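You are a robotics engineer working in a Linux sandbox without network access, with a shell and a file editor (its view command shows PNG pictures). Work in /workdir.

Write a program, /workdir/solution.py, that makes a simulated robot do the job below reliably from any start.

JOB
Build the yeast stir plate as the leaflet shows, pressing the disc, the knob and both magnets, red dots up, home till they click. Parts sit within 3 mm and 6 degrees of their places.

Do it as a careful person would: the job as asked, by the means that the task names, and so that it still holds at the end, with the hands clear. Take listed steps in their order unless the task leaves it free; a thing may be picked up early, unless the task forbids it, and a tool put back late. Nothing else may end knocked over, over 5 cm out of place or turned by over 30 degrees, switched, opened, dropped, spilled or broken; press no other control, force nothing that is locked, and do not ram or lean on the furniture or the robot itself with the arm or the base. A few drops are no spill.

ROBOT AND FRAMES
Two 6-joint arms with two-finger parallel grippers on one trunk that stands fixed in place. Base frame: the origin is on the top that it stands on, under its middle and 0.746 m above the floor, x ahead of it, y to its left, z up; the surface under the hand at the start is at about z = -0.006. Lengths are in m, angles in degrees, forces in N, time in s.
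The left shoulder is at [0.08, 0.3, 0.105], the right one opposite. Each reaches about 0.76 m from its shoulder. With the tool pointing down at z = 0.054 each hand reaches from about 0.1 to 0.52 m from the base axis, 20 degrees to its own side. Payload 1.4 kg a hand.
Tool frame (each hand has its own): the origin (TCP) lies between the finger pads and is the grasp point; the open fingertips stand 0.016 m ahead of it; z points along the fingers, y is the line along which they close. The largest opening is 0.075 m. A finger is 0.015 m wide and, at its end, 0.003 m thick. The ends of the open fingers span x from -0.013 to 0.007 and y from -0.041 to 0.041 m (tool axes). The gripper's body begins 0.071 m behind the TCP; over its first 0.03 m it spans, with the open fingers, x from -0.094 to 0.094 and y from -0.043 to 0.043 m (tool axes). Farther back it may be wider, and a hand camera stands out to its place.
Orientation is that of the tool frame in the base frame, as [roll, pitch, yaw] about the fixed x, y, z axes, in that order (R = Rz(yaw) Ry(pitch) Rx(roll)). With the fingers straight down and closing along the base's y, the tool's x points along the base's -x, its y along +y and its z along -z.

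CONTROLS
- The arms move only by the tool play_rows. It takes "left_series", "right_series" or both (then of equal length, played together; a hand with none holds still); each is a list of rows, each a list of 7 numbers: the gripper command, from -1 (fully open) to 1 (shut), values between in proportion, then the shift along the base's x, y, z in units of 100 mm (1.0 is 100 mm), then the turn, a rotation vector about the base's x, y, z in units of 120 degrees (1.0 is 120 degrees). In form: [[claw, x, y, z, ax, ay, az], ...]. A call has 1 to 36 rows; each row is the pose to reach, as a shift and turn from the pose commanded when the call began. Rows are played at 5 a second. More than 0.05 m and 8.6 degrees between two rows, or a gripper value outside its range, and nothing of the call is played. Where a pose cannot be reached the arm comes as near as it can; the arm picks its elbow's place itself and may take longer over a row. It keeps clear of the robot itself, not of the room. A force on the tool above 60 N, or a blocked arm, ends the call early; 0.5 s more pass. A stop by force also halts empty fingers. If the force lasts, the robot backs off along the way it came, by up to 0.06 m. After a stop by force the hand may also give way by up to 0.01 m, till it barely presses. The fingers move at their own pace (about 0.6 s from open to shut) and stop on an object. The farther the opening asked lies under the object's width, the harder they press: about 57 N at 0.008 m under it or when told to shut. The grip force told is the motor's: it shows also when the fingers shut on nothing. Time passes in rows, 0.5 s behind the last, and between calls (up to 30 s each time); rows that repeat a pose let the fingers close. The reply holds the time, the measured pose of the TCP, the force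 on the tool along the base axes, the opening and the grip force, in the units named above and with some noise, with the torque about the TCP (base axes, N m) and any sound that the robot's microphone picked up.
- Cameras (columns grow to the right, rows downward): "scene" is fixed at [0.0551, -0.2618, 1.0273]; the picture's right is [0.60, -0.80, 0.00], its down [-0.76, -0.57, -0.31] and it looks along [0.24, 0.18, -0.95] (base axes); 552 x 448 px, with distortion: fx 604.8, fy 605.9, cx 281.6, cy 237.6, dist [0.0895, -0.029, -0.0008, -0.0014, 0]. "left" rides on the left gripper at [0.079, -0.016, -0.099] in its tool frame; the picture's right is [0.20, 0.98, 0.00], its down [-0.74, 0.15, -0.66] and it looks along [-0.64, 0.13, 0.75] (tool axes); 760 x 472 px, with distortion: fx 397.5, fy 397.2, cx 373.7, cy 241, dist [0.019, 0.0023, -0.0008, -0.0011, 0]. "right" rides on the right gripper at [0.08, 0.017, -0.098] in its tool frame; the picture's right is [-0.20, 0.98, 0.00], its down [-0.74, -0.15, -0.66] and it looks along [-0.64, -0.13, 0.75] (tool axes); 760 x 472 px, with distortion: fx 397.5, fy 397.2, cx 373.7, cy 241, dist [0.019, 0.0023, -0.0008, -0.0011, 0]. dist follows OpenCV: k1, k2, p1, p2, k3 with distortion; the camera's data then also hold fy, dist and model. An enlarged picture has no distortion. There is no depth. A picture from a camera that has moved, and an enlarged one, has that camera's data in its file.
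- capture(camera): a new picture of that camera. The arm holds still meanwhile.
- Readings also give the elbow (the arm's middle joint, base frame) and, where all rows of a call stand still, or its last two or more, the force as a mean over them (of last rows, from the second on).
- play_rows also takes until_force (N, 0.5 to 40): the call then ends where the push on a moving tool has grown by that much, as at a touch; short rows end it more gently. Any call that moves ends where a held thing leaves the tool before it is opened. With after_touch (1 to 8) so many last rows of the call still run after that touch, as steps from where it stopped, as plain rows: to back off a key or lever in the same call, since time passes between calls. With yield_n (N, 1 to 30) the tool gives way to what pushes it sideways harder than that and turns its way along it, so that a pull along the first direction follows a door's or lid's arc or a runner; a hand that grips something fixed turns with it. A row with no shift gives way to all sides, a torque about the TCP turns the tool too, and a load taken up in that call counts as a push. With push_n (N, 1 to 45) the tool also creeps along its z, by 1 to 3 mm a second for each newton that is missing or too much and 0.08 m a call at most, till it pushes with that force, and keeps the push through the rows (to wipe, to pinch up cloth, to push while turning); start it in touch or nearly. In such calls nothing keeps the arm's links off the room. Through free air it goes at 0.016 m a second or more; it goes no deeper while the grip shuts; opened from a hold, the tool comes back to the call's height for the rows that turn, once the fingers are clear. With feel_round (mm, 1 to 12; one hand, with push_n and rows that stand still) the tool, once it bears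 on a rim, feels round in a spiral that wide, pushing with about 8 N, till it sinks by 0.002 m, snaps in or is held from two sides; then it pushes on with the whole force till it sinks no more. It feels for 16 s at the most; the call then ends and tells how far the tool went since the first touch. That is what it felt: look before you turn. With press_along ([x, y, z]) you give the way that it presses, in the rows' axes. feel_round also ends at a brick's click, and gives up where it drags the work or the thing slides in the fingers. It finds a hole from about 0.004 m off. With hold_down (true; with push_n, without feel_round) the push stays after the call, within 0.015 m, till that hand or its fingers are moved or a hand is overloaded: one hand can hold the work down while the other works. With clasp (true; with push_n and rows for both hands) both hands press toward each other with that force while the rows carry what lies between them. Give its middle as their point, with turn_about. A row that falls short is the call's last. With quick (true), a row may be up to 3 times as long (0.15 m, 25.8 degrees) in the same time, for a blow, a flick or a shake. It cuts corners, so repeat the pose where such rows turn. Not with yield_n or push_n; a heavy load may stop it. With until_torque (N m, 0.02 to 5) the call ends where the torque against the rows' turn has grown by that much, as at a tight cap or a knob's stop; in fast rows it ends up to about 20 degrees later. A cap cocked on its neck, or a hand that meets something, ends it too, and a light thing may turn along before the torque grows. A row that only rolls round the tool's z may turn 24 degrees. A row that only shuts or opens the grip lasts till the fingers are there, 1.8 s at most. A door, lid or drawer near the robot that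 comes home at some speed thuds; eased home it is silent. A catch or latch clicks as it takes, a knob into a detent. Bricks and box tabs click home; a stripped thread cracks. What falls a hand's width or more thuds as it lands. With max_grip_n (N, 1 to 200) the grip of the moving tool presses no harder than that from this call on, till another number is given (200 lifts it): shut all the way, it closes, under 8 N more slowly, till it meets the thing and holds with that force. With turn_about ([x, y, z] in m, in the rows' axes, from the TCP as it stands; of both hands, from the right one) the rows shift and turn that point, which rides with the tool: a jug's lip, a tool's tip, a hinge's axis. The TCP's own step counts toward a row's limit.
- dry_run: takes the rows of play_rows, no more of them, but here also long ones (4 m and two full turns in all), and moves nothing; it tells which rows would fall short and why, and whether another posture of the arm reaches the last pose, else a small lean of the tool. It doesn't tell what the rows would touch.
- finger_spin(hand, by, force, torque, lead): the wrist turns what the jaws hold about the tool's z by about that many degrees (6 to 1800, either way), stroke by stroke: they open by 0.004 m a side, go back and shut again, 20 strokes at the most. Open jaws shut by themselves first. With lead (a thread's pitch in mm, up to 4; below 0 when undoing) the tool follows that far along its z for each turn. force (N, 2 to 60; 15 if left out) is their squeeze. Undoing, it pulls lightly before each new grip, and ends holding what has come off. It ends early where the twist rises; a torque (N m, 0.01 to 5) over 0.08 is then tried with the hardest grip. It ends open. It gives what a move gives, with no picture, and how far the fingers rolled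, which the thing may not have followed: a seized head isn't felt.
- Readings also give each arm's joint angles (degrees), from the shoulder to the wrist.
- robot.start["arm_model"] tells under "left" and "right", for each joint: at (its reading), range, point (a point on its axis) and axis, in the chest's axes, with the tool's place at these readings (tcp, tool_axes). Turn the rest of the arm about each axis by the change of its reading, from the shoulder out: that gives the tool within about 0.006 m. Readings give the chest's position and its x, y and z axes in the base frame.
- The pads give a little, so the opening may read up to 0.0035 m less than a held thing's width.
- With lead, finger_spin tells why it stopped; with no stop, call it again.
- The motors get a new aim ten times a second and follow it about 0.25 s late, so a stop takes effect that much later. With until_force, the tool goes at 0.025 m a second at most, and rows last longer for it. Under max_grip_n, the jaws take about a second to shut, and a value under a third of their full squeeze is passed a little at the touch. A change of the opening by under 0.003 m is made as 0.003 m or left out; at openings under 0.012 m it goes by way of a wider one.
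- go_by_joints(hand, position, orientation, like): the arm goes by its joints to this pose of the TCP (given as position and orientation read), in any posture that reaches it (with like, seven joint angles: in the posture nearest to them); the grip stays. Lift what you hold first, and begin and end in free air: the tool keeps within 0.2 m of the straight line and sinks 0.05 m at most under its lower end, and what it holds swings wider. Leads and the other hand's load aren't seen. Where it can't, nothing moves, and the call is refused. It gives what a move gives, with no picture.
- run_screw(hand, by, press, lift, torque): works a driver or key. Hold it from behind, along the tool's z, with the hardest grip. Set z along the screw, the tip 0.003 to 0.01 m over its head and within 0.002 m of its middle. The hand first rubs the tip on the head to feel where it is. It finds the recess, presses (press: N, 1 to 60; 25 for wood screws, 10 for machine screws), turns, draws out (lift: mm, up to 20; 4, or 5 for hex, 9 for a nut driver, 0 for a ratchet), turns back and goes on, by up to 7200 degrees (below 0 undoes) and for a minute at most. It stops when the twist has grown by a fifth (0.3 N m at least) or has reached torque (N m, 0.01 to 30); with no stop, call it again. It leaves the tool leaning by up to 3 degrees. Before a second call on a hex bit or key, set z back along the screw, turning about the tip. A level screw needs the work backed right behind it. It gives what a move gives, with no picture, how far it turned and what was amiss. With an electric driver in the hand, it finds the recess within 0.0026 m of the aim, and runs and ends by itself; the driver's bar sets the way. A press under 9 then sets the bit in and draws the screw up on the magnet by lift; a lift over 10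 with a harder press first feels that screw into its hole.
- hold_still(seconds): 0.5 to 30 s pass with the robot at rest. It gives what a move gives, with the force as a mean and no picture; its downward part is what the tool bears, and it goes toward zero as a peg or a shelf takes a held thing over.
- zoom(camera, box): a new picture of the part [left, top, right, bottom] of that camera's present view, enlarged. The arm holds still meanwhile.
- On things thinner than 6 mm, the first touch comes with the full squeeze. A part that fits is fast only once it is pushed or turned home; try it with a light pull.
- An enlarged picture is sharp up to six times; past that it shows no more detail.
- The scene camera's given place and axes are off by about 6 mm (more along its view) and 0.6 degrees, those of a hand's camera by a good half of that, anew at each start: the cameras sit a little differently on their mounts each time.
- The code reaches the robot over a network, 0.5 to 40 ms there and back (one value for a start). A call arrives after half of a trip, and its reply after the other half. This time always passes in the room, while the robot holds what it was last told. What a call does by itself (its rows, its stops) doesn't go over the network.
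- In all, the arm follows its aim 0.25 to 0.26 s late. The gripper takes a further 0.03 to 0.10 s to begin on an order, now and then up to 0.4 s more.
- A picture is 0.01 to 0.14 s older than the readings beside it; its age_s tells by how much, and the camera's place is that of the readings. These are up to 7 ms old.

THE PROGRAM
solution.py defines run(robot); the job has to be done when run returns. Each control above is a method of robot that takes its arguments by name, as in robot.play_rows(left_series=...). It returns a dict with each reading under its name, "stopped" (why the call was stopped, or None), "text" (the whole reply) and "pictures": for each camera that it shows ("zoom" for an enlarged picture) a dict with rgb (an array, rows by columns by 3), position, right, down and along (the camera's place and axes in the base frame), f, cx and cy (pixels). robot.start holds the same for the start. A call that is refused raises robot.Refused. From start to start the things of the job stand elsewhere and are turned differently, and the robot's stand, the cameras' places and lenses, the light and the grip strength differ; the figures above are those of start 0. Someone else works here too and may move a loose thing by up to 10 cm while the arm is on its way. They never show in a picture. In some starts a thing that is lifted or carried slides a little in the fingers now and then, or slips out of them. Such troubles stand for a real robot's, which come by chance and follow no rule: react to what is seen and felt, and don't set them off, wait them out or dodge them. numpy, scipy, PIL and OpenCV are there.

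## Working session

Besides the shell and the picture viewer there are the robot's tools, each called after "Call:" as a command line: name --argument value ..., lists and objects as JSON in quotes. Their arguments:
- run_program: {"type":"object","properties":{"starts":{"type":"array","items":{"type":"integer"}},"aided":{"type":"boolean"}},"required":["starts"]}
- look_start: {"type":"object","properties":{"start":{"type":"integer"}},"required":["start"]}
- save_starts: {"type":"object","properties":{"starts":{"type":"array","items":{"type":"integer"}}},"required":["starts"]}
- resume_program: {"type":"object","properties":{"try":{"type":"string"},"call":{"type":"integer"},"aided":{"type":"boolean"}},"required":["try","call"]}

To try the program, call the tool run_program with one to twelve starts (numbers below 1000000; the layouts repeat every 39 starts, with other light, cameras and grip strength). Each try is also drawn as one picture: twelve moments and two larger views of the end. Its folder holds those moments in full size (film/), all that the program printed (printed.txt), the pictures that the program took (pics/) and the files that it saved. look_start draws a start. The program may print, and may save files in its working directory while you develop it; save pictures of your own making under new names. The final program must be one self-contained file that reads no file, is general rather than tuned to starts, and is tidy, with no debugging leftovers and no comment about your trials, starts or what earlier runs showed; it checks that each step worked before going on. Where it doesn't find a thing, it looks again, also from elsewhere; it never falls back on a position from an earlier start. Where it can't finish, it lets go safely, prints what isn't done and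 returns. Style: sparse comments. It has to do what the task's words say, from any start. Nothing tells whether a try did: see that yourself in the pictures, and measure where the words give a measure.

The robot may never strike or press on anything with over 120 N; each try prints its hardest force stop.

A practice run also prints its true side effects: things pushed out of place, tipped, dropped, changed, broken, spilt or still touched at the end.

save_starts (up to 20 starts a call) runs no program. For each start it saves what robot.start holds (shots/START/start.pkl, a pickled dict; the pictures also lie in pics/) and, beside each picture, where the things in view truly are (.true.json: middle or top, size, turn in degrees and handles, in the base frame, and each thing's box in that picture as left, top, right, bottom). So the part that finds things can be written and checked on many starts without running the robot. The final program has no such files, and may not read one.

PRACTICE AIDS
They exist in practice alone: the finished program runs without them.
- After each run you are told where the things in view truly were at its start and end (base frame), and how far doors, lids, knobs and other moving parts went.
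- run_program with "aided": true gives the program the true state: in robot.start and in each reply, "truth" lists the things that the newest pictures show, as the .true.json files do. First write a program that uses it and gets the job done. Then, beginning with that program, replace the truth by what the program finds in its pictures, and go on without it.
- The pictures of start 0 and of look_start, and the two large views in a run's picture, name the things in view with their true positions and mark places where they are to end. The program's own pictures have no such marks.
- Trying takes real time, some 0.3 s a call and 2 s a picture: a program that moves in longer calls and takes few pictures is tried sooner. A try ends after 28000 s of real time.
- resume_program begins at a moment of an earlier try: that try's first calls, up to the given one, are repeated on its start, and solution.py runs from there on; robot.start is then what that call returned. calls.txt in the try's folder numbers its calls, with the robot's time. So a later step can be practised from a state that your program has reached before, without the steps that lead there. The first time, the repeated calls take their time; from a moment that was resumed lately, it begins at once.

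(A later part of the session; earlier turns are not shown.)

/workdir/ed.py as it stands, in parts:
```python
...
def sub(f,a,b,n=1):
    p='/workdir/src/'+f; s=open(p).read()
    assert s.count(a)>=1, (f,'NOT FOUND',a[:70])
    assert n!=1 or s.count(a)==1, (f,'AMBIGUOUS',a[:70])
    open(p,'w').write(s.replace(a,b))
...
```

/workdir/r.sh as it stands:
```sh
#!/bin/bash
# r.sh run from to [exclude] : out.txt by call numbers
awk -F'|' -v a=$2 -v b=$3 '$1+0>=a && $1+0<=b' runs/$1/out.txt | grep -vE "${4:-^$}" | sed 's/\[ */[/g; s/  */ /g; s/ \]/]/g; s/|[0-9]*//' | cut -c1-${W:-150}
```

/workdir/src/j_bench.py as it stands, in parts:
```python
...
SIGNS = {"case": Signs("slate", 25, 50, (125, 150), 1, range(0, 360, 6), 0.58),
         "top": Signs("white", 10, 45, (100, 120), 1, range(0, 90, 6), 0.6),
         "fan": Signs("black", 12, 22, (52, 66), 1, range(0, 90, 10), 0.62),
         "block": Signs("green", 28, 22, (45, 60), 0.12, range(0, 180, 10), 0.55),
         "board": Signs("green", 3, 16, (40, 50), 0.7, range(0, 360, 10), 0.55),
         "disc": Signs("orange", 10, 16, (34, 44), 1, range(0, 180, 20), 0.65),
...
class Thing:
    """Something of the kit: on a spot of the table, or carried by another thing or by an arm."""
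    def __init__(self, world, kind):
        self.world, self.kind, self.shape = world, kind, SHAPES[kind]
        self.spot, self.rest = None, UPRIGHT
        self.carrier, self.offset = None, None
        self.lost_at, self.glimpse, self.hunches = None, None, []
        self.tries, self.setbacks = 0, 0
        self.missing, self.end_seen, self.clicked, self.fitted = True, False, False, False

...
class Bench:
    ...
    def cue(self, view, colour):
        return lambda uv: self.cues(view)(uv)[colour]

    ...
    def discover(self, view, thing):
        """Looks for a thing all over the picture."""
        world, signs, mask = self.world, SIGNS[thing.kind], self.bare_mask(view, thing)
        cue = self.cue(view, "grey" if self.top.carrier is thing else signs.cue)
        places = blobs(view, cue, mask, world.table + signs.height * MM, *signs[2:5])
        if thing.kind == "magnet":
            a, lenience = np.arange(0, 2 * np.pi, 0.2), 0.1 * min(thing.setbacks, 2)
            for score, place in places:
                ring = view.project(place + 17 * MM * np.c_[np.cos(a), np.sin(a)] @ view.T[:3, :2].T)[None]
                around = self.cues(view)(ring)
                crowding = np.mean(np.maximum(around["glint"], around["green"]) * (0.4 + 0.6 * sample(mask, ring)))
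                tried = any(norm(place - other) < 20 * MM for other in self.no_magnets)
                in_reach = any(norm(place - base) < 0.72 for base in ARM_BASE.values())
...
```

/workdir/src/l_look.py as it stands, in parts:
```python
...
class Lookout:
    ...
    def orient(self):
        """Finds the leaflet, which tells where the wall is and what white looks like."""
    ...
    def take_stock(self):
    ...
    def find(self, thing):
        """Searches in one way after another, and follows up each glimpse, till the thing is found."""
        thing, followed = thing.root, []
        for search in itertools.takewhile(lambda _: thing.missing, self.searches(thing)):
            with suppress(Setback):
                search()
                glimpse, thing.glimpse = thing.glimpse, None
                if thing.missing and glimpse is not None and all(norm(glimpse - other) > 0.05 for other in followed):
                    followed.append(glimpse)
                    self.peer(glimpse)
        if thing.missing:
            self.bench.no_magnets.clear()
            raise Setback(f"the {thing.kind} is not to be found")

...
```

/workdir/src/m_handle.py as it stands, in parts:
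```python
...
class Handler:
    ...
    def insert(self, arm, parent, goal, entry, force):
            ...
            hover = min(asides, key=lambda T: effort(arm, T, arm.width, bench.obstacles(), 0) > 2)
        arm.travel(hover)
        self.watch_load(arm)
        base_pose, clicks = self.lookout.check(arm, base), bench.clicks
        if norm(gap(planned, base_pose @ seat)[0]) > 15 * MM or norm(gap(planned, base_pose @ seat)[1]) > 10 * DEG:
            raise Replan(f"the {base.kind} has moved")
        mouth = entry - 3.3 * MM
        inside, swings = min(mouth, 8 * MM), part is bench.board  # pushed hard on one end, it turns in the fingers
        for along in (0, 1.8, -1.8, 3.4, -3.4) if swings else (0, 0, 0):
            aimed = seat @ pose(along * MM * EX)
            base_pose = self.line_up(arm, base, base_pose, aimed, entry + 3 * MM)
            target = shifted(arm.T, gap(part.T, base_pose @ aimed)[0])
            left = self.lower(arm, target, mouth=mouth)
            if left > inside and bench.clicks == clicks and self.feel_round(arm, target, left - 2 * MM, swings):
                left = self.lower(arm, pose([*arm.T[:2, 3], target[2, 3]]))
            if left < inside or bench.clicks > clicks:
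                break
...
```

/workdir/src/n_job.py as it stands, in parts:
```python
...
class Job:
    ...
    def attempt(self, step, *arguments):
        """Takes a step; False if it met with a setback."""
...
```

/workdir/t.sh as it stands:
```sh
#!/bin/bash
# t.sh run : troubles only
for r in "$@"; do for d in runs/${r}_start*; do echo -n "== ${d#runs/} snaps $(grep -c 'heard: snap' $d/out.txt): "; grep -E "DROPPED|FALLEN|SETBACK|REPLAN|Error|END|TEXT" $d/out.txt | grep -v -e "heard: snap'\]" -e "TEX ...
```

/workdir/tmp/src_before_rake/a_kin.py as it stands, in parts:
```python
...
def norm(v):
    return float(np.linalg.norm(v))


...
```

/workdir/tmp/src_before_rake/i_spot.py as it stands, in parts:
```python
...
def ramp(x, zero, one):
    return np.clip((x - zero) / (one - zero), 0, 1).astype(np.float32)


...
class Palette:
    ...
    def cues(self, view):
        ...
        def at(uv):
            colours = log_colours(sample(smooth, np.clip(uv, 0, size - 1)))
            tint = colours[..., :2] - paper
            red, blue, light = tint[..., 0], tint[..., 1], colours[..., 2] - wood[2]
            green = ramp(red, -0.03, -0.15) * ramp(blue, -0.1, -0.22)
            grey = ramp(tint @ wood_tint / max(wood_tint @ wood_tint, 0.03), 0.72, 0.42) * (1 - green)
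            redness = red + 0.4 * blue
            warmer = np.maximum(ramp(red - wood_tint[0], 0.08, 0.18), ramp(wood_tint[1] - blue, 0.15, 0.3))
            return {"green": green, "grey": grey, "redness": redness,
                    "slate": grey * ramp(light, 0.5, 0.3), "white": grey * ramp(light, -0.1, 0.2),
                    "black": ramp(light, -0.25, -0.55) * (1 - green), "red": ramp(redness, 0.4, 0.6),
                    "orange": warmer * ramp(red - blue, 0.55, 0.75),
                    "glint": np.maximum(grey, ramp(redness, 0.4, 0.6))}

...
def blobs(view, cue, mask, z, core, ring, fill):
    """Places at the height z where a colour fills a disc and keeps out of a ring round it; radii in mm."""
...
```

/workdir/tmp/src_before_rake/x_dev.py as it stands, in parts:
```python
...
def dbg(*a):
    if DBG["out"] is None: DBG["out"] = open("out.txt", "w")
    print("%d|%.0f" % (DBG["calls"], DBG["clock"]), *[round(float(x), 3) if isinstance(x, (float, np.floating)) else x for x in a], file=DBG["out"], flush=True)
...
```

```bash
cd /workdir && N=700 ./t.sh 062; echo; grep -hE "DRAG" runs/062_start*/out.txt | cut -c1-60 | tr '\n' ';'; echo; grep -n "def board_shape" -A22 src/c_shapes.py
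```

```text
== 062_start105 snaps 4: 686 END cpu 54.828;
== 062_start135 snaps 4: 308 SB board does not go in;964 END cpu 59.626;
== 062_start174 snaps 4: 42 SB case ?;769 END cpu 67.528;
== 062_start201 snaps 4: 739 END cpu 53.123;
== 062_start213 snaps 4: 718 END cpu 57.825;
== 062_start240 snaps 4: 648 END cpu 53.24;
== 062_start27 snaps 4: 451 RP knob ?;613 END cpu 46.136;
== 062_start279 snaps 4: 671 END cpu 54.379;
== 062_start318 snaps 4: 711 END cpu 53.64;
== 062_start38 snaps 4: 564 END cpu 50.526;
== 062_start66 snaps 4: 232 SB board does not go in;873 END cpu 71.209;
== 062_start77 snaps 4: 556 END cpu 51.88;

444|473 DRAG knob right [-0.12 -0.03  0.  ] RAKE;508|553 DRAG knob right [-0.12  0.    0.  ] ;679|670 DRAG top right [-0.12 -0.03  0.  ] ;717|715 DRAG knob left [-0.12  0.03  0.  ] ;497|535 DRAG top right [-0.12 -0.03  0.  ] ;537|582 DRAG knob left [-0.12  0.03  0.  ] ;397|434 DRAG knob right [-0.12  0.    0.  ] RAKE;369|417 DRAG top right [-0.12 -0.03  0.  ] ;418|469 DRAG knob left [-0.12  0.03  0.  ] ;390|431 DRAG knob right [-0.12  0.    0.  ] RAKE;352|376 DRAG knob right [-0.12  0.    0.  ] RAKE;420|453 DRAG knob right [-0.1  -0.06  0.  ] ;415|456 DRAG knob right [-0.12  0.    0.  ] RAKE;415|460 DRAG knob right [-0.12  0.    0.  ] RAKE;595|631 DRAG knob right [-0.12  0.    0.  ] RAKE;657|705 DRAG knob right [-0.12 -0.03  0.  ] ;
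229:def board_shape():
230-    sheet, top = oblong(-28.1, 28.1, -0.9, 0.9), 35.9
231-    s = Shape(1.5)
232-    s.prism(sheet, 0, top)
233-    s.uprights(sheet, 0, top)
234-    for z in (0, top):
235-        s.path(sheet, z)
236-    for a in (-1, 1):
237-        chip = oblong(a * 4.3, a * 13.8, -2.9, 2.9)
238-        s.prism(chip, 9.5, 19.4)
239-        s.uprights(chip, 9.5, 19.4, 0.5)
240-        s.path(chip, 19.4, 0.5)
241-        s.line((a * 28.1, -0.5, 0), (a * 28.1, 0.5, 0), 2.5, 0.35)  # seen edge-on, little else tells where it ends
242-    s.painted((-24, -12, 0, 12, 24), (-0.9, 0.9), (24, 30, 35))
243-    return s
244-
245-
246-def block_shape():
247-    plate, foot, top = oblong(-40, 40, -22, 22), 5.8, 16
248-    s = Shape(3)
249-    s.prism(plate, 0, foot)
250-    s.path(plate, 0, 0.5)
251-    s.path(plate, foot)
```

```bash
cd /workdir && grep -nE "FIT|CARRY|SETBACK" runs/062_start135/out.txt | head -12; W=130 ./r.sh 062_start135 85 308 "low |feel|state|between|arrived|register" | cut -c1-130 | head -80
```

```text
99:37|56 CARRY case left 3.686 [ 0.38  0.16 -0.01]
118:74|98 FIT board left 1.132 -0.0
304:308|317 SETBACK the board does not go in
316:320|323 FIT board left 0.947 0.578
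352:361|360 FIT fan left 0.938 12.0
398:414|410 FIT disc left 0.961 -0.0
452:484|476 CARRY magnet right 2.19 [ 0.36 -0.09 -0.01]
480:511|507 FIT magnet left 1.686 12.0
530:571|566 CARRY magnet right 2.771 [ 0.26 -0.05 -0.01]
561:610|609 FIT magnet left 1.199 -0.0
688:753|758 CARRY top right 2.457 [ 0.25 -0.07 -0.01]
710:792|803 FIT top left 0.166 -0.0
95 width 0.8 1.674 [-0.41 0.15 -1.11]
96 held f059 board 0.91 n77 [0.36 -0.01 0.22] [0.24 0. -0.09]
100 held f060 board 0.95 n107 [-0.09 0.18 -0.04] [-0.31 0.46 0.34]
101 fit f061 case 0.77 n341 1.0
112 held f062 board 0.84 n94 [0.03 0.04 0.05] [0.15 -0.2 -0.02]
112 fit f063 case 0.77 n198 [-0.67 0.03 -0.1]
112 line [-0.23 0.14 -24.06] [0.12 -0.23 0.03]
112 TRUTH board(1.0,47.6 z28.7 yaw-180 tilt1)
122 lowered [-0.14 0.38 19.65] [-0.5 -1. 5.5]
148 held f064 board 0.86 n97 [0.09 0.14 0.4] [0.08 0.24 -0.04]
148 fit f065 case 0.79 n200 [-0.28 -1.15 -0.09]
148 line [-0.1 -0.94 -24.74] [-0.23 -0.1 -0.09]
148 TRUTH board(3.2,47.4 z29.6 yaw-180 tilt0)
155 held f066 board 0.81 n91 [-0.14 0.14 -0.01] [-0.16 2.05 0.19]
155 fit f067 case 0.79 n199 [-0.01 0.22 -0.18]
155 line [-0.41 -0.8 -24.51] [-1.94 0.6 -0.18]
155 TRUTH board(2.3,47.0 z29.6 yaw-180 tilt0)
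159 held f068 board 0.82 n93 [-0.02 -0.39 -0.15] [0.15 -1.96 -0.19]
159 fit f069 case 0.78 n199 [0.14 0.7 -0.01]
159 line [0.89 2.1 -23.88] [2.17 -0.67 0.19]
159 TRUTH board(1.0,47.6 z27.7 yaw-180 tilt3)
164 held f070 board 0.86 n97 [0.01 0.02 0.03] [-0.01 -0.07 0.05]
164 fit f071 case 0.80 n200 [-0.44 -1.19 -0.]
164 line [0.04 -1.07 -24.07] [0.24 -0.34 -0.29]
164 TRUTH board(3.2,47.4 z28.7 yaw-180 tilt1)
174 lowered [0.23 0.82 20.06] [-0.9 -0.7 3.4]
195 held f072 board 0.87 n98 [-0.02 0.19 0.04] [-0.09 0.38 0.03]
195 fit f073 case 0.79 n194 [0.35 -0.21 0.26]
195 line [0.35 -0.04 -24.15] [-0.26 0.03 0.05]
195 TRUTH board(-1.1,47.9 z28.7 yaw-180 tilt0)
205 lowered [-0.1 0.09 19.62] [-2.1 1.9 3.4]
225 held f074 board 0.83 n93 [-0.03 0.06 0.13] [-0.04 1.46 0.04]
225 fit f075 case 0.79 n209 [0.44 1.63 -0.18]
225 line [0.02 0.67 -24.94] [-1.35 0.3 0.11]
225 TRUTH board(2.3,47.0 z29.6 yaw-180 tilt1)
236 held f076 board 0.85 n96 [0.05 -0.29 -0.08] [0.15 -1.98 -0.02]
236 fit f077 case 0.78 n202 [-0.38 -0.4 -0.14]
236 line [-0.04 1.13 -24.23] [2.01 -0.37 0.01]
236 TRUTH board(3.2,47.4 z27.7 yaw-180 tilt2)
242 held f078 board 0.85 n95 [-0.06 0.27 -0.09] [0.01 0.02 0.05]
242 fit f079 case 0.80 n199 [0.1 -0.45 -0.11]
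242 line [-0.12 -0.51 -23.85] [-0.13 0.04 -0.08]
242 TRUTH board(4.1,47.7 z28.7 yaw-180 tilt0)
251 lowered [0.39 0.06 20.13] [-0.9 -0.5 3.8]
282 held f080 board 0.85 n96 [0.01 0.05 0.07] [-0.05 0.03 -0.22]
282 fit f081 case 0.78 n196 [-0.05 0.24 0.18]
282 line [-0.02 0.43 -23.55] [-0. -0.02 0.12]
282 TRUTH board(-2.9,47.2 z28.7 yaw-180 tilt0)
291 lowered [-0.31 -0.51 19.95] [0.8 -1. 4.1]
308 SETBACK the board does not go in
```

```bash
cd /workdir && W=130 ./r.sh 062_start135 112 145 "state|between|arrived|register"; W=130 ./r.sh 062_start135 196 222 "state|between|arrived|register";  W=130 ./r.sh 062_start135 320 352 "state|between|arrived|register"; grep -nE "FIT|CARRY|SETBACK" runs/062_start66/out.txt | head -4;  W=130 ./r.sh 062_start66 30 290 "low |feel|state|between|arrived|register|fit|held|magnet"
```

```text
112 held f062 board 0.84 n94 [0.03 0.04 0.05] [0.15 -0.2 -0.02]
112 fit f063 case 0.77 n198 [-0.67 0.03 -0.1]
112 line [-0.23 0.14 -24.06] [0.12 -0.23 0.03]
112 TRUTH board(1.0,47.6 z28.7 yaw-180 tilt1)
113 low [0.23 -0.14 24.06] 1.08 [-1.4 0.2 -0.3]
114 low [0.18 0.66 22.36] 0.463 [1.4 -1.3 -0.1]
115 low [-0.69 -0.44 20.57] 0.0 [2. -1.1 1.7]
116 low [-0.03 0.57 19.97] 0.479 [-2.3 0.8 0.6]
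117 low [-0.22 0.27 19.97] 1.559 [-0.3 0. 1.3]
118 low [-0.59 -0.62 19.86] 2.531 [-1.4 1.1 2.5]
119 low [-0.04 0.39 19.96] 3.708 [-0.1 -1. 2.9]
120 low [-0.05 0.58 19.95] 4.782 [0.5 -1.1 3.4]
121 low [-0.31 -0. 19.76] 5.673 [-1. 1.1 3.3]
122 low [-0.14 0.38 19.65] 6.642 [-0.5 -1. 5.5]
122 lowered [-0.14 0.38 19.65] [-0.5 -1. 5.5]
123 feel [0.46 0.87 19.67] [-1.7 -2.3 4.6]
124 feel [-0.05 0.48 19.75] [1. -1.3 4.8]
125 feel [0.1 -0.21 19.37] [-2.2 1.2 2.7]
126 feel [0.38 0.68 19.38] [-1.4 -0.5 5.]
127 feel [0.93 1.39 19.45] [-0.6 -2.2 4.9]
128 feel [-0.26 0.2 19.61] [0.4 0.2 3.3]
129 feel [0.32 -0.47 18.96] [-2.3 1.5 3.1]
130 feel [1.09 0.61 19.09] [-1. 0. 5.9]
131 feel [0.82 1.4 19.62] [0.1 -2.6 6.4]
132 feel [-0.56 0.02 19.39] [0.1 0.1 4.3]
133 feel [0.18 -1.44 18.88] [-3.1 4.6 3.1]
134 feel [1.72 0.52 19.11] [-3.6 -2.5 3.9]
135 feel [1.19 1.98 19.52] [0.3 -1.8 5.]
136 feel [-0.86 -0.16 19.37] [0.9 -0.3 3.3]
137 feel [0.32 -1.64 18.8] [-2.1 2.4 2.2]
138 feel [2.01 0.91 19.02] [-1.7 -1.2 5.1]
196 low [0.23 0.16 24.02] 0.958 [0.7 0. 0.9]
197 low [-0.96 -0.07 23.06] 1.072 [-1.1 0.7 -1.]
198 low [-0.47 0.04 22.56] 1.65 [-1.2 -0.2 0.2]
199 low [0.47 -1.4 21.33] 1.5 [3.2 -2. 1.5]
200 low [-0.04 -1.22 20.24] 1.495 [4.5 -2. 1.9]
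201 low [0.69 0.47 19.84] 2.173 [1.4 -3.1 3.1]
202 low [-0.29 -0.02 19.83] 3.249 [-1. 1.9 0.3]
203 low [-0.19 -0.21 19.73] 4.225 [0.3 0. 5.1]
204 low [-0.21 -0.01 19.71] 5.284 [0.9 0.4 4.9]
205 low [-0.1 0.09 19.62] 6.277 [-2.1 1.9 3.4]
205 lowered [-0.1 0.09 19.62] [-2.1 1.9 3.4]
206 feel [0.4 0.28 19.64] [-0.4 0. 4.]
207 feel [0.12 -0.22 19.74] [0.5 -0.3 2.2]
208 feel [-0.15 -0.91 19.34] [-1.1 1.1 3.1]
209 feel [0.9 0.38 19.64] [-0.1 0.2 3.]
210 feel [1.05 0.87 19.52] [0.9 -1.2 5.1]
211 feel [-0.51 -0.41 19.59] [1.6 -0.5 3.8]
212 feel [0.28 -1.2 19.66] [-1.3 0.2 2.6]
213 feel [1.42 0.37 19.57] [-0.7 0. 5.4]
214 feel [1.03 1.16 19.11] [0.1 -1.6 3.7]
215 feel [-1.41 -0.71 19.58] [0. -0.2 2.3]
216 feel [-0.96 -2.3 19.97] [-1.9 3.1 2.4]
217 feel [0.95 -0.24 19.58] [0.3 -0.8 5.5]
218 feel [1.18 1.75 19.19] [0.3 -2.1 3.7]
219 feel [-1.04 -0.2 19.36] [2.4 -0.6 2.6]
220 feel [-0.57 -1.89 19.77] [-1.4 1.8 3.8]
221 feel [1.81 0.64 19.5] [0. -1.3 5.4]
320 fit f082 case 0.80 n477 1.0
320 fit f083 top 0.90 n290 1.0
320 fit f084 fan 0.85 n251 0.821
320 fit f085 block 0.89 n212 0.0
320 fit f086 disc 0.94 n169 1.0
320 fit f087 knob 0.89 n126 1.0
320 magnet f088 [0.48 -0.05] k 1 0.96 rival 0.91 lying 0.96 up 0.28
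320 magnet f089 [0.22 -0.12] k 11 0.95 rival 0.75 lying 0.95 up 0.29
320 FIT board left 0.947 0.578
322 held f090 board 0.88 n100 [0.04 -0.34 -0.03] [-0.22 0.32 -0.15]
323 fit f091 case 0.80 n277 1.0
333 held f092 board 0.82 n93 [0. 0.02 0.] [0.01 -0.01 -0.14]
333 fit f093 case 0.79 n195 [-0.38 -0.39 -0.16]
333 line [-0.34 -0.6 -24.19] [0.15 -0.02 -0.]
333 TRUTH board(1.0,47.6 z28.7 yaw0 tilt0)
334 low [0.35 0.11 24.19] 1.078 [-0.8 0.4 0.6]
335 low [0.54 0.22 23.67] 1.642 [1.1 0.5 0.6]
336 low [0.85 -0.26 23.46] 2.516 [1. -1.4 0.2]
337 low [0.62 0.13 21.56] 1.688 [0. -0.6 0.9]
338 low [-0.29 0.31 20.38] 1.595 [-0.4 -0.7 0.3]
339 low [-0.24 -0.78 18.52] 0.813 [4.4 -0.3 1.2]
340 low [0.12 0.29 18.43] 1.8 [0.9 -0.9 0.]
341 low [0.3 0.32 17.2] 1.656 [-0.2 0. 1.1]
342 low [-0.1 -0.46 14.69] 0.942 [0.8 -0.2 0.5]
343 low [-0.23 -0.07 12.79] 0.848 [0.3 0.9 0.2]
344 low [-0.03 -0.16 11.2] 1.049 [-0.2 0. 1.5]
345 low [0.33 0.44 9.3] 0.955 [1.2 -1.1 1.1]
346 low [0.33 0.15 7.31] 0.759 [1.4 -0.3 -0.1]
347 low [-0.07 0.04 6.01] 1.264 [-0.3 -0.3 0.8]
348 low [-0.18 0.06 2.82] 0.0 [-2. 1.2 -1.4]
349 low [-0.2 0.07 1.61] 0.587 [-0.7 0.8 0.6]
350 low [0.21 -0.24 0.13] 0.909 [-0.8 -0.3 2.]
351 low [-0.28 -0.54 0.24] 2.813 [1.5 -0.4 2.5]
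352 low [0.01 -0.14 0.04] 4.414 [1.2 -0.4 4.3]
78:28|50 FIT board right 1.071 -0.0
259:232|254 SETBACK the board does not go in
277:244|260 FIT board right 1.148 0.699
420:325|337 FIT fan right 1.145 -0.0
30 pick board [-2.46 -1.64 3.38] [0. 0. -0.37]
33 pick board [-2.55 -1.95 4.14] [0. 0. -0.4]
40 width 0.8 1.562 [-0.07 0.33 0.76]
51 line [-0.12 0.7 -22.73] [-0.05 0.4 0.15]
51 TRUTH board(0.1,46.7 z29.9 yaw-1 tilt0)
53 line [-0.54 0.38 -22.58] [0.07 -0.08 -0.09]
53 TRUTH board(0.1,46.7 z29.9 yaw-1 tilt0)
63 lowered [-0.15 -0.18 18.36] [2.2 0.2 5.3]
84 line [0.4 -0.6 -23.01] [0.12 -0. 0.03]
84 TRUTH board(-2.8,47.2 z30.9 yaw-1 tilt0)
97 line [0.29 0.3 -21.8] [-0.27 -0.26 0.38]
97 TRUTH board(-2.2,46.4 z29.9 yaw-1 tilt0)
107 lowered [-0.15 0.37 17.45] [1. 0.2 5.8]
130 line [-0.79 1.07 -23.36] [0.58 0.61 -0.07]
130 TRUTH board(2.4,47.0 z30.9 yaw0 tilt1)
133 line [-0.27 -0.32 -22.39] [0.21 0.12 -0.34]
133 TRUTH board(0.9,47.3 z29.9 yaw0 tilt0)
143 lowered [0.79 0.43 17.71] [0. -0.3 4.7]
174 line [0.7 -0. -22.12] [-0.12 0.02 0.4]
174 TRUTH board(-4.5,46.0 z29.9 yaw-1 tilt0)
184 lowered [0.41 0.14 17.62] [0.8 -0.9 3.8]
204 line [-0.23 0.18 -22.84] [0.08 -0.19 -0.36]
204 TRUTH board(2.5,46.8 z30.9 yaw1 tilt0)
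215 lowered [-0.82 0.27 17.79] [-0.3 -0.2 7.5]
232 SETBACK the board does not go in
244 FIT board right 1.148 0.699
257 line [0.09 0.3 -21.78] [0.24 0.14 0.09]
257 TRUTH board(-1.2,46.7 z28.8 yaw1 tilt1)
276 lowered [-0.15 -0.18 -1.5] [1.6 -0.1 6.3]
279 released 6.0 -0.062 [1.65 -2.21 -12.12]
283 SEATED board [-0.07 0.08 -0.87] [-0.14 -0.49 0.36] False
283 TRUTH board(-1.2,46.7 z6.2 yaw1 tilt0)
```

```bash
cd /workdir && cat > tmp/bs.py <<'E'
import glob,re,sys,collections
c=collections.Counter()
for f in sorted(glob.glob('runs/*_start*/out.txt')):
    r=int(f[5:8])
    if r<int(sys.argv[1]): continue
    kind=None;n=0;done=False
    for l in open(f):
        w=l.split()
        if len(w)<3: continue
        if w[1] in('FIT','CARRY'):
            if kind=='board' and w[2]!='board' and n: done=True;break
            kind=w[2]
        elif kind=='board' and w[1]=='line': fresh=True
        elif kind=='board' and w[1]=='lowered' and fresh: n+=1; fresh=False; fl=0
        elif kind=='board' and w[1]=='feel': fl+=1
    if done:
        c[n, min(fl,1)]+=1
        if n>1: print(f[5:-8],n,fl,end='; ')
print(); print(sorted(c.items()))
E
python tmp/bs.py 45
```

```text
045_start135 3 0; 045_start158 3 0; 045_start159 3 0; 045_start160 10 0; 045_start161 10 0; 045_start162 3 0; 045_start163 3 0; 045_start164 3 0; 045_start165 3 0; 045_start166 3 0; 045_start167 3 0; 045_start168 3 0; 049_start64 6 0; 062_start135 6 0; 062_start174 3 0; 062_start66 6 0; 
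[((1, 0), 80), ((1, 1), 2), ((3, 0), 11), ((6, 0), 3), ((10, 0), 2)]
```

```bash
cd /workdir && cat > tmp/e1.py <<'E'
from ed import *
sub('m_handle.py','(0, 1.8, -1.8, 3.4, -3.4)','(0, 0.9, -0.9, 1.8, -1.8, 2.9, -2.9)')
sub('i_spot.py','''                    "glint": np.maximum(grey, ramp(redness, 0.4, 0.6))}''','''                    "glint": np.maximum(grey, ramp(redness, 0.4, 0.6)),
                    "not wood": ramp(np.hypot(np.linalg.norm(tint - wood_tint, axis=-1), light / 4), 0.08, 0.2)}''')
sub('j_bench.py','self.tries, self.setbacks = 0, 0','self.tries, self.setbacks, self.vain_searches = 0, 0, 0')
sub('j_bench.py','''        cue = self.cue(view, "grey" if self.top.carrier is thing else signs.cue)
        places = blobs(view, cue, mask,''','''        colour = "not wood" if thing.vain_searches % 2 else "grey" if self.top.carrier is thing else signs.cue
        places = blobs(view, self.cue(view, colour), mask,''')
sub('l_look.py','''            self.bench.no_magnets.clear()
''','''            thing.vain_searches += 1
            self.bench.no_magnets.clear()
''')
E
./py.sh tmp/e1.py
cat > tmp/exp_run.py <<'E'

def run(robot):
    for k in ("disc", "knob", "fan", "top", "case"): SIGNS[k] = SIGNS[k]._replace(cue="green")
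    SIGNS["block"] = SIGNS["block"]._replace(cue="red"); SIGNS["board"] = SIGNS["board"]._replace(cue="red")
    job = Job(robot); bench = job.bench
    job.lookout.orient()
    for t in bench.things: t.vain_searches = 1
    job.lookout.take_stock()
    dbg("FOUND", [t.kind for t in bench.things if not t.missing])
    for arm in bench.arms: job.attempt(job.lookout.calibrate, arm)
    dbg("FOUND", [t.kind for t in bench.things if not t.missing])
    ghost = Thing(bench.world, "disc"); bench.things.append(ghost)
    job.attempt(job.lookout.find, ghost)
    dbg("FOUND", [t.kind for t in bench.things if not t.missing])
E
./exp.sh
```

```text
(no output)
```

Call:
run_program --starts '[28,29,30,31,32,33,34,35,36,37,38,8]' --aided true

```text
start 28: the program ran to its end; ended at 162 s after 120 calls; force stops 0; side effects: none; picture: runs/063_start28/film.png
truly, at the start (base frame, m): stir plate case middle [0.283, -0.111, 0.02], turned -87.0 degrees; speed board middle [0.369, 0.078, 0.018], turned -109.0 degrees; fan middle [0.178, 0.026, 0.005], turned -96.0 degrees; stir plate top middle [0.235, -0.3, 0.003], turned 50.0 degrees; magnet disc middle [0.486, 0.201, -0.001], turned 28.0 degrees; magnet middle [0.209, 0.259, -0.001], turned -116.0 degrees; magnet middle [0.11, -0.113, -0.001], turned -103.0 degrees; speed knob middle [0.323, -0.428, 0.003], turned -23.0 degrees; leaflet middle [0.583, -0.14, 0.13], turned -77.0 degrees; slotted block middle [0.369, 0.078, 0.001], turned -109.0 degrees; dried wort tub middle [0.667, 0.58, 0.065], turned -91.0 degrees
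truly, at the end (base frame, m): stir plate case middle [0.283, -0.111, 0.02], turned -87.0 degrees; speed board middle [0.369, 0.078, 0.018], turned -109.0 degrees; fan middle [0.178, 0.026, 0.005], turned -96.0 degrees; stir plate top middle [0.235, -0.3, 0.003], turned 50.0 degrees; magnet disc middle [0.486, 0.201, -0.001], turned 28.0 degrees; magnet middle [0.209, 0.259, -0.001], turned -116.0 degrees; magnet middle [0.11, -0.113, -0.001], turned -103.0 degrees; speed knob middle [0.323, -0.428, 0.003], turned -23.0 degrees; slotted block middle [0.369, 0.078, 0.001], turned -109.0 degrees

start 29: the program ran to its end; ended at 189 s after 119 calls; force stops 0; side effects: none; picture: runs/063_start29/film.png
truly, at the start (base frame, m): stir plate case middle [0.177, -0.109, 0.017], turned 76.0 degrees; speed board middle [0.344, 0.044, 0.016], turned -76.0 degrees; fan middle [0.216, 0.087, 0.003], turned 168.0 degrees; stir plate top middle [0.351, -0.411, 0.002], turned -49.0 degrees; magnet disc middle [0.315, 0.198, -0.002], turned -84.0 degrees; magnet middle [0.233, 0.009, -0.003], turned -50.0 degrees; magnet middle [0.394, 0.258, -0.003], turned -153.0 degrees; speed knob middle [0.394, -0.211, 0.001], turned -133.0 degrees; slotted block middle [0.344, 0.044, 0.0], turned -76.0 degrees; leaflet middle [0.551, -0.029, 0.118], turned -80.0 degrees
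truly, at the end (base frame, m): stir plate case middle [0.177, -0.109, 0.017], turned 76.0 degrees; speed board middle [0.344, 0.044, 0.016], turned -76.0 degrees; fan middle [0.216, 0.087, 0.003], turned 168.0 degrees; stir plate top middle [0.351, -0.411, 0.002], turned -49.0 degrees; magnet disc middle [0.315, 0.198, -0.002], turned -84.0 degrees; magnet middle [0.233, 0.009, -0.003], turned -50.0 degrees; magnet middle [0.394, 0.258, -0.003], turned -153.0 degrees; speed knob middle [0.394, -0.211, 0.001], turned -133.0 degrees; slotted block middle [0.344, 0.044, 0.0], turned -76.0 degrees

start 30: the program ran to its end; ended at 165 s after 113 calls; force stops 0; side effects: none; picture: runs/063_start30/film.png
truly, at the start (base frame, m): stir plate case middle [0.234, -0.146, 0.022], turned 173.0 degrees; speed board middle [0.33, 0.019, 0.021], turned -62.0 degrees; fan middle [0.4, 0.141, 0.008], turned -14.0 degrees; stir plate top middle [0.392, -0.43, 0.006], turned -4.0 degrees; magnet disc middle [0.231, 0.096, 0.002], turned 0.0 degrees; magnet middle [0.357, -0.249, 0.002], turned -96.0 degrees; magnet middle [0.255, 0.033, 0.002], turned 41.0 degrees; speed knob middle [0.206, -0.433, 0.006], turned -54.0 degrees; leaflet middle [0.599, -0.242, 0.137], turned -95.0 degrees; slotted block middle [0.33, 0.019, 0.004], turned -62.0 degrees
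truly, at the end (base frame, m): stir plate case middle [0.234, -0.146, 0.022], turned 173.0 degrees; speed board middle [0.33, 0.019, 0.021], turned -62.0 degrees; fan middle [0.4, 0.141, 0.008], turned -14.0 degrees; stir plate top middle [0.392, -0.43, 0.006], turned -4.0 degrees; magnet disc middle [0.231, 0.096, 0.002], turned 0.0 degrees; magnet middle [0.357, -0.249, 0.002], turned -96.0 degrees; magnet middle [0.255, 0.033, 0.002], turned 41.0 degrees; speed knob middle [0.206, -0.433, 0.006], turned -54.0 degrees; leaflet middle [0.599, -0.242, 0.137], turned -95.0 degrees; slotted block middle [0.33, 0.019, 0.004], turned -62.0 degrees

start 31: the program ran to its end; ended at 177 s after 111 calls; force stops 0; side effects: none; picture: runs/063_start31/film.png
truly, at the start (base frame, m): stir plate case middle [0.211, -0.121, 0.026], turned -72.0 degrees; speed board middle [0.405, 0.01, 0.025], turned -58.0 degrees; fan middle [0.166, 0.029, 0.012], turned 140.0 degrees; stir plate top middle [0.389, -0.343, 0.011], turned -104.0 degrees; magnet disc middle [0.29, 0.202, 0.006], turned -84.0 degrees; magnet middle [0.288, -0.24, 0.006], turned -75.0 degrees; magnet middle [0.438, 0.134, 0.006], turned -85.0 degrees; speed knob middle [0.414, -0.484, 0.01], turned -106.0 degrees; leaflet middle [0.594, -0.134, 0.13], turned -85.0 degrees; slotted block middle [0.405, 0.01, 0.008], turned -58.0 degrees; dried wort tub middle [0.631, 0.586, 0.071], turned -87.0 degrees
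truly, at the end (base frame, m): stir plate case middle [0.211, -0.121, 0.026], turned -72.0 degrees; speed board middle [0.405, 0.01, 0.025], turned -58.0 degrees; fan middle [0.166, 0.029, 0.012], turned 140.0 degrees; stir plate top middle [0.389, -0.343, 0.011], turned -104.0 degrees; magnet disc middle [0.29, 0.202, 0.006], turned -84.0 degrees; magnet middle [0.288, -0.24, 0.006], turned -75.0 degrees; magnet middle [0.438, 0.134, 0.006], turned -85.0 degrees; speed knob middle [0.414, -0.484, 0.01], turned -106.0 degrees; slotted block middle [0.405, 0.01, 0.008], turned -58.0 degrees; leaflet middle [0.594, -0.134, 0.13], turned -85.0 degrees

start 32: the program ran to its end; ended at 189 s after 117 calls; force stops 0; side effects: none; picture: runs/063_start32/film.png
truly, at the start (base frame, m): stir plate case middle [0.311, -0.144, 0.022], turned -119.0 degrees; speed board middle [0.266, 0.066, 0.021], turned -107.0 degrees; fan middle [0.408, 0.2, 0.01], turned 56.0 degrees; stir plate top middle [0.249, -0.317, 0.008], turned 79.0 degrees; magnet disc middle [0.406, 0.015, 0.004], turned 66.0 degrees; magnet middle [0.327, 0.149, 0.004], turned 102.0 degrees; magnet middle [0.094, -0.086, 0.004], turned -146.0 degrees; speed knob middle [0.165, -0.421, 0.008], turned -3.0 degrees; leaflet middle [0.573, -0.224, 0.123], turned -104.0 degrees; slotted block middle [0.266, 0.066, 0.006], turned -107.0 degrees; dried wort tub middle [0.822, 0.413, 0.068], turned -107.0 degrees
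truly, at the end (base frame, m): stir plate case middle [0.311, -0.144, 0.022], turned -119.0 degrees; speed board middle [0.266, 0.066, 0.021], turned -107.0 degrees; fan middle [0.408, 0.2, 0.01], turned 56.0 degrees; stir plate top middle [0.249, -0.317, 0.008], turned 79.0 degrees; magnet disc middle [0.406, 0.015, 0.004], turned 66.0 degrees; magnet middle [0.327, 0.149, 0.004], turned 102.0 degrees; magnet middle [0.094, -0.086, 0.004], turned -146.0 degrees; speed knob middle [0.165, -0.421, 0.008], turned -3.0 degrees; slotted block middle [0.266, 0.066, 0.006], turned -107.0 degrees; leaflet middle [0.573, -0.224, 0.123], turned -104.0 degrees

start 33: the program ran to its end; ended at 174 s after 106 calls; force stops 0; side effects: none; picture: runs/063_start33/film.png
truly, at the start (base frame, m): stir plate case middle [0.171, -0.133, 0.022], turned -44.0 degrees; speed board middle [0.371, -0.014, 0.021], turned -119.0 degrees; fan middle [0.112, 0.052, 0.009], turned -3.0 degrees; stir plate top middle [0.181, -0.426, 0.008], turned 64.0 degrees; magnet disc middle [0.2, 0.233, 0.004], turned -101.0 degrees; magnet middle [0.318, 0.102, 0.004], turned -24.0 degrees; magnet middle [0.354, 0.063, 0.004], turned 157.0 degrees; speed knob middle [0.364, -0.366, 0.007], turned 87.0 degrees; leaflet middle [0.58, -0.14, 0.127], turned -98.0 degrees; slotted block middle [0.371, -0.014, 0.006], turned -119.0 degrees; dried wort tub middle [0.798, 0.426, 0.079], turned -106.0 degrees
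truly, at the end (base frame, m): stir plate case middle [0.171, -0.133, 0.022], turned -44.0 degrees; speed board middle [0.371, -0.014, 0.021], turned -119.0 degrees; fan middle [0.112, 0.052, 0.009], turned -3.0 degrees; stir plate top middle [0.181, -0.426, 0.008], turned 64.0 degrees; magnet disc middle [0.2, 0.233, 0.004], turned -101.0 degrees; magnet middle [0.318, 0.102, 0.004], turned -24.0 degrees; magnet middle [0.354, 0.063, 0.004], turned 157.0 degrees; speed knob middle [0.364, -0.366, 0.007], turned 87.0 degrees; slotted block middle [0.371, -0.014, 0.006], turned -119.0 degrees; leaflet middle [0.58, -0.14, 0.127], turned -98.0 degrees

start 34: the program ran to its end; ended at 150 s after 113 calls; force stops 0; side effects: none; picture: runs/063_start34/film.png
truly, at the start (base frame, m): stir plate case middle [0.213, -0.056, 0.02], turned -109.0 degrees; speed board middle [0.354, -0.067, 0.019], turned -113.0 degrees; fan middle [0.333, 0.116, 0.007], turned 36.0 degrees; stir plate top middle [0.208, -0.304, 0.005], turned -22.0 degrees; magnet disc middle [0.387, 0.251, 0.001], turned 130.0 degrees; magnet middle [0.374, 0.03, 0.001], turned -44.0 degrees; magnet middle [0.413, 0.002, 0.001], turned 103.0 degrees; speed knob middle [0.431, -0.279, 0.005], turned 60.0 degrees; slotted block middle [0.354, -0.067, 0.003], turned -113.0 degrees; leaflet middle [0.622, -0.04, 0.118], turned -90.0 degrees
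truly, at the end (base frame, m): stir plate case middle [0.213, -0.056, 0.02], turned -109.0 degrees; speed board middle [0.354, -0.067, 0.019], turned -113.0 degrees; fan middle [0.333, 0.116, 0.007], turned 36.0 degrees; stir plate top middle [0.208, -0.304, 0.005], turned -22.0 degrees; magnet disc middle [0.387, 0.251, 0.001], turned 130.0 degrees; magnet middle [0.374, 0.03, 0.001], turned -44.0 degrees; magnet middle [0.413, 0.002, 0.001], turned 103.0 degrees; speed knob middle [0.431, -0.279, 0.005], turned 60.0 degrees; slotted block middle [0.354, -0.067, 0.003], turned -113.0 degrees

start 35: the program ran to its end; ended at 155 s after 116 calls; force stops 0; side effects: none; picture: runs/063_start35/film.png
truly, at the start (base frame, m): stir plate case middle [0.219, 0.133, 0.024], turned 84.0 degrees; speed board middle [0.307, 0.274, 0.023], turned -94.0 degrees; fan middle [0.385, 0.296, 0.01], turned -7.0 degrees; stir plate top middle [0.186, -0.069, 0.008], turned -143.0 degrees; magnet disc middle [0.312, 0.436, 0.004], turned -144.0 degrees; magnet middle [0.254, 0.263, 0.004], turned -91.0 degrees; magnet middle [0.371, 0.207, 0.004], turned 136.0 degrees; speed knob middle [0.363, 0.1, 0.007], turned 150.0 degrees; slotted block middle [0.307, 0.274, 0.006], turned -94.0 degrees; leaflet middle [0.631, 0.011, 0.126], turned -87.0 degrees
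truly, at the end (base frame, m): stir plate case middle [0.219, 0.133, 0.024], turned 84.0 degrees; speed board middle [0.307, 0.274, 0.023], turned -94.0 degrees; fan middle [0.385, 0.296, 0.01], turned -7.0 degrees; stir plate top middle [0.186, -0.069, 0.008], turned -143.0 degrees; magnet disc middle [0.312, 0.436, 0.004], turned -144.0 degrees; magnet middle [0.254, 0.263, 0.004], turned -91.0 degrees; magnet middle [0.371, 0.207, 0.004], turned 136.0 degrees; speed knob middle [0.363, 0.1, 0.007], turned 150.0 degrees; slotted block middle [0.307, 0.274, 0.006], turned -94.0 degrees

start 36: the program ran to its end; ended at 154 s after 116 calls; force stops 0; side effects: none; picture: runs/063_start36/film.png
truly, at the start (base frame, m): stir plate case middle [0.218, -0.112, 0.021], turned -52.0 degrees; speed board middle [0.377, -0.025, 0.02], turned -106.0 degrees; fan middle [0.283, 0.051, 0.008], turned -176.0 degrees; stir plate top middle [0.269, -0.416, 0.006], turned -150.0 degrees; magnet disc middle [0.134, 0.115, 0.002], turned 51.0 degrees; magnet middle [0.343, 0.077, 0.002], turned -22.0 degrees; magnet middle [0.341, 0.202, 0.002], turned -161.0 degrees; speed knob middle [0.35, -0.286, 0.006], turned -66.0 degrees; slotted block middle [0.377, -0.025, 0.004], turned -106.0 degrees; leaflet middle [0.598, -0.071, 0.131], turned -94.0 degrees; dried wort tub middle [0.633, 0.629, 0.068], turned -88.0 degrees
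truly, at the end (base frame, m): stir plate case middle [0.218, -0.112, 0.021], turned -52.0 degrees; speed board middle [0.377, -0.025, 0.02], turned -106.0 degrees; fan middle [0.283, 0.051, 0.008], turned -176.0 degrees; stir plate top middle [0.269, -0.416, 0.006], turned -150.0 degrees; magnet disc middle [0.134, 0.115, 0.002], turned 51.0 degrees; magnet middle [0.343, 0.077, 0.002], turned -22.0 degrees; magnet middle [0.341, 0.202, 0.002], turned -161.0 degrees; speed knob middle [0.35, -0.286, 0.006], turned -66.0 degrees; slotted block middle [0.377, -0.025, 0.004], turned -106.0 degrees

start 37: the program ran to its end; ended at 213 s after 114 calls; force stops 0; side effects: none; picture: runs/063_start37/film.png
truly, at the start (base frame, m): stir plate case middle [0.289, -0.062, 0.019], turned -83.0 degrees; speed board middle [0.427, 0.092, 0.018], turned -61.0 degrees; fan middle [0.114, -0.013, 0.007], turned -43.0 degrees; stir plate top middle [0.353, -0.242, 0.005], turned -84.0 degrees; magnet disc middle [0.216, 0.087, 0.001], turned 11.0 degrees; magnet middle [0.223, 0.24, 0.001], turned 26.0 degrees; magnet middle [0.314, 0.077, 0.001], turned 63.0 degrees; speed knob middle [0.516, -0.327, 0.005], turned 29.0 degrees; slotted block middle [0.427, 0.092, 0.003], turned -61.0 degrees; leaflet middle [0.644, -0.098, 0.135], turned -83.0 degrees; dried wort tub middle [0.575, 0.702, 0.072], turned -81.0 degrees
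truly, at the end (base frame, m): stir plate case middle [0.289, -0.062, 0.019], turned -83.0 degrees; speed board middle [0.427, 0.092, 0.018], turned -61.0 degrees; fan middle [0.114, -0.013, 0.007], turned -43.0 degrees; stir plate top middle [0.353, -0.242, 0.005], turned -84.0 degrees; magnet disc middle [0.216, 0.087, 0.001], turned 11.0 degrees; magnet middle [0.223, 0.24, 0.001], turned 26.0 degrees; magnet middle [0.314, 0.077, 0.001], turned 63.0 degrees; speed knob middle [0.516, -0.327, 0.005], turned 29.0 degrees; slotted block middle [0.427, 0.092, 0.003], turned -61.0 degrees; leaflet middle [0.644, -0.098, 0.135], turned -83.0 degrees

start 38: the program ran to its end; ended at 202 s after 117 calls; force stops 0; side effects: none; picture: runs/063_start38/film.png
truly, at the start (base frame, m): stir plate case middle [0.282, -0.13, 0.017], turned -95.0 degrees; speed board middle [0.288, 0.056, 0.016], turned -69.0 degrees; fan middle [0.328, 0.216, 0.005], turned -44.0 degrees; stir plate top middle [0.302, -0.367, 0.003], turned -79.0 degrees; magnet disc middle [0.111, 0.057, -0.001], turned 91.0 degrees; magnet middle [0.454, -0.202, -0.001], turned 125.0 degrees; magnet middle [0.324, -0.034, -0.001], turned -21.0 degrees; speed knob middle [0.175, -0.244, 0.003], turned -45.0 degrees; leaflet middle [0.602, -0.193, 0.128], turned -100.0 degrees; slotted block middle [0.288, 0.056, 0.001], turned -69.0 degrees; dried wort tub middle [0.766, 0.507, 0.067], turned -99.0 degrees
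truly, at the end (base frame, m): stir plate case middle [0.282, -0.13, 0.017], turned -95.0 degrees; speed board middle [0.288, 0.056, 0.016], turned -69.0 degrees; fan middle [0.328, 0.216, 0.005], turned -44.0 degrees; stir plate top middle [0.302, -0.367, 0.003], turned -79.0 degrees; magnet disc middle [0.111, 0.057, -0.001], turned 91.0 degrees; magnet middle [0.454, -0.202, -0.001], turned 125.0 degrees; magnet middle [0.324, -0.034, -0.001], turned -21.0 degrees; speed knob middle [0.175, -0.244, 0.003], turned -45.0 degrees; slotted block middle [0.288, 0.056, 0.001], turned -69.0 degrees; leaflet middle [0.602, -0.193, 0.128], turned -100.0 degrees

start 8: the program ran to its end; ended at 167 s after 113 calls; force stops 0; side effects: none; picture: runs/063_start8/film.png
truly, at the start (base frame, m): stir plate case middle [0.441, 0.363, 0.022], turned 45.0 degrees; speed board middle [0.606, 0.175, 0.021], turned -164.0 degrees; fan middle [0.624, 0.427, 0.008], turned -103.0 degrees; stir plate top middle [0.223, 0.167, 0.006], turned 166.0 degrees; magnet disc middle [0.437, 0.106, 0.002], turned -130.0 degrees; magnet middle [0.574, 0.231, 0.002], turned 53.0 degrees; magnet middle [0.526, 0.191, 0.002], turned -139.0 degrees; speed knob middle [0.392, 0.182, 0.006], turned -151.0 degrees; slotted block middle [0.606, 0.175, 0.004], turned -164.0 degrees; leaflet middle [0.558, -0.108, 0.128], turned -143.0 degrees
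truly, at the end (base frame, m): stir plate case middle [0.441, 0.363, 0.022], turned 45.0 degrees; speed board middle [0.606, 0.175, 0.021], turned -164.0 degrees; fan middle [0.624, 0.427, 0.008], turned -103.0 degrees; stir plate top middle [0.223, 0.167, 0.006], turned 166.0 degrees; magnet disc middle [0.437, 0.106, 0.002], turned -130.0 degrees; magnet middle [0.574, 0.231, 0.002], turned 53.0 degrees; magnet middle [0.526, 0.191, 0.002], turned -139.0 degrees; speed knob middle [0.392, 0.182, 0.006], turned -151.0 degrees; leaflet middle [0.558, -0.108, 0.128], turned -143.0 degrees
```

```bash
cd /workdir && N=330 ./t.sh 063; echo; for d in runs/063_start*; do echo -n "${d#runs/063_} "; grep FOUND $d/out.txt | sed "s/.*FOUND//; s/[',]//g; s/magnet/m/g" | sed -n '1p;3p' | tr '\n' ' '; grep state $d/out.txt | tail -1 | sed 's/.*z=[-0-9.]* //; s/magnet/m/g' | cut -c1-170; done
```

```text
== 063_start28 snaps 0: 108 SB disc is not to be found;120 END cpu 41.471;
== 063_start29 snaps 0: 107 SB disc is not to be found;119 END cpu 59.59;
== 063_start30 snaps 0: 101 SB disc is not to be found;113 END cpu 57.263;
== 063_start31 snaps 0: 111 FALLEN disc 0.661 319.444 76.457 53.708;111 END cpu 120.083;
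== 063_start32 snaps 0: 105 SB disc is not to be found;117 END cpu 70.029;
== 063_start33 snaps 0: 106 FALLEN disc 0.543 258.64 76.426 10.61;106 END cpu 111.691;
== 063_start34 snaps 0: 101 SB disc is not to be found;113 END cpu 49.292;
== 063_start35 snaps 0: 104 SB disc is not to be found;116 END cpu 44.498;
== 063_start36 snaps 0: 104 SB disc is not to be found;116 END cpu 44.938;
== 063_start37 snaps 0: 114 FALLEN disc 0.618 287.311 75.144 3.9;114 END cpu 139.57;
== 063_start38 snaps 0: 117 FALLEN disc 0.502 256.55 67.003 13.681;117 END cpu 129.315;
== 063_start8 snaps 0: 101 SB disc is not to be found;113 END cpu 62.413;

start28  [case top fan block board disc knob m m]  [case top fan block board disc knob m m] case(-0,-4,-0) top(-3,-4,-1) fan(-0,-1,-0) block(2,-3,-1) board(2,-3,179) disc(4,-3,-1) knob(-3,-7,-0) m(-2,-2,2) m(2,-0,1) disc:-
start29  [case fan board disc knob m m]  [case top fan block board disc knob m m] case(-0,-3,-0) top(-0,-2,0) fan(-0,-2,0) block(0,-3,-0) board(0,-3,180) disc(0,-2,0) knob(0,-2,-0) m(0,-3,-0) m(0,-2,3) disc:-
start30  [case top fan board disc m m]  [case top fan block board disc m m] case(5,2,-1) top(5,1,0) fan(7,2,-0) block(7,2,0) board(7,2,-180) disc(6,3,-0) knob?@209,-432 m(6,2,5) m(5,1,-2) disc:-
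start31  [case top fan board disc m m]  [fan board disc m m disc] case?(-0,1,1) top?(3,5,1) fan(-3,0,1) block?(-3,5,0) board(-3,5,-180) disc(-6,3,1) knob?(6,6,0) m(2,3,3) m(-5,4,1) disc:-
start32  [top fan block board disc m m]  [top fan block board disc m m] case:- top(16,5,1) fan(8,7,1) block(9,5,1) board(9,5,-179) disc(10,7,1) knob:- m(8,6,-1) m(11,1,2) disc:-
start33  [case fan board disc m m]  [case top fan board disc m m disc] case(-2,-4,-1) top(-10,-6,-1) fan(0,-2,-1) block?(0,-6,-1) board(0,-6,179) disc(4,-2,-1) knob?(-10,-10,-0) m(2,-5,3) m(3,-6,0) disc:-
start34  [case top fan block board disc knob m m]  [case top fan block board disc knob m m] case(6,-3,-1) top(2,-3,-1) fan(10,-4,-1) block(7,-5,-1) board(7,-5,179) disc(11,-4,-1) knob(3,-7,-0) m(8,-5,-0) m(8,-6,-5) disc:-
start35  [case top fan block board disc m m]  [case top fan block board disc knob m m] case(2,4,-0) top(2,3,1) fan(2,5,-0) block(2,5,-0) board(2,5,180) disc(1,6,0) knob(2,4,-0) m(1,4,-0) m(1,4,-6) disc:-
start36  [case board disc knob m m]  [case top fan block board disc knob m m] case(2,-1,-0) top(2,-3,-0) fan(1,-1,0) block(1,-1,0) board(1,-1,-180) disc(0,-1,0) knob(2,-2,0) m(1,-1,2) m(1,-1,-2) disc:-
start37  [top board disc m m]  [case top board disc m m disc] case(10,3,1) top(11,3,1) fan:- block?(9,5,1) board(9,5,-179) disc(8,2,1) knob?(14,6,0) m(8,4,2) m(7,2,4) disc:-
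start38  [top board disc m m]  [top fan board disc knob m m disc] case:- top(-15,-2,-1) fan(-4,-5,-1) block?@281,51 board(-7,-4,179) disc(-7,-0,-1) knob(-11,-0,0) m(-15,-8,5) m(-2,9,61) disc:-
start8  [top fan board m m]  [case top fan block board disc m m] case(-5,3,0) top(-4,1,0) fan(-5,5,1) block@602,179 board(-3,4,-180) disc(-3,2,0) knob?(-3,2,0) m(-4,5,0) m(-3,4,-1) disc:-
```

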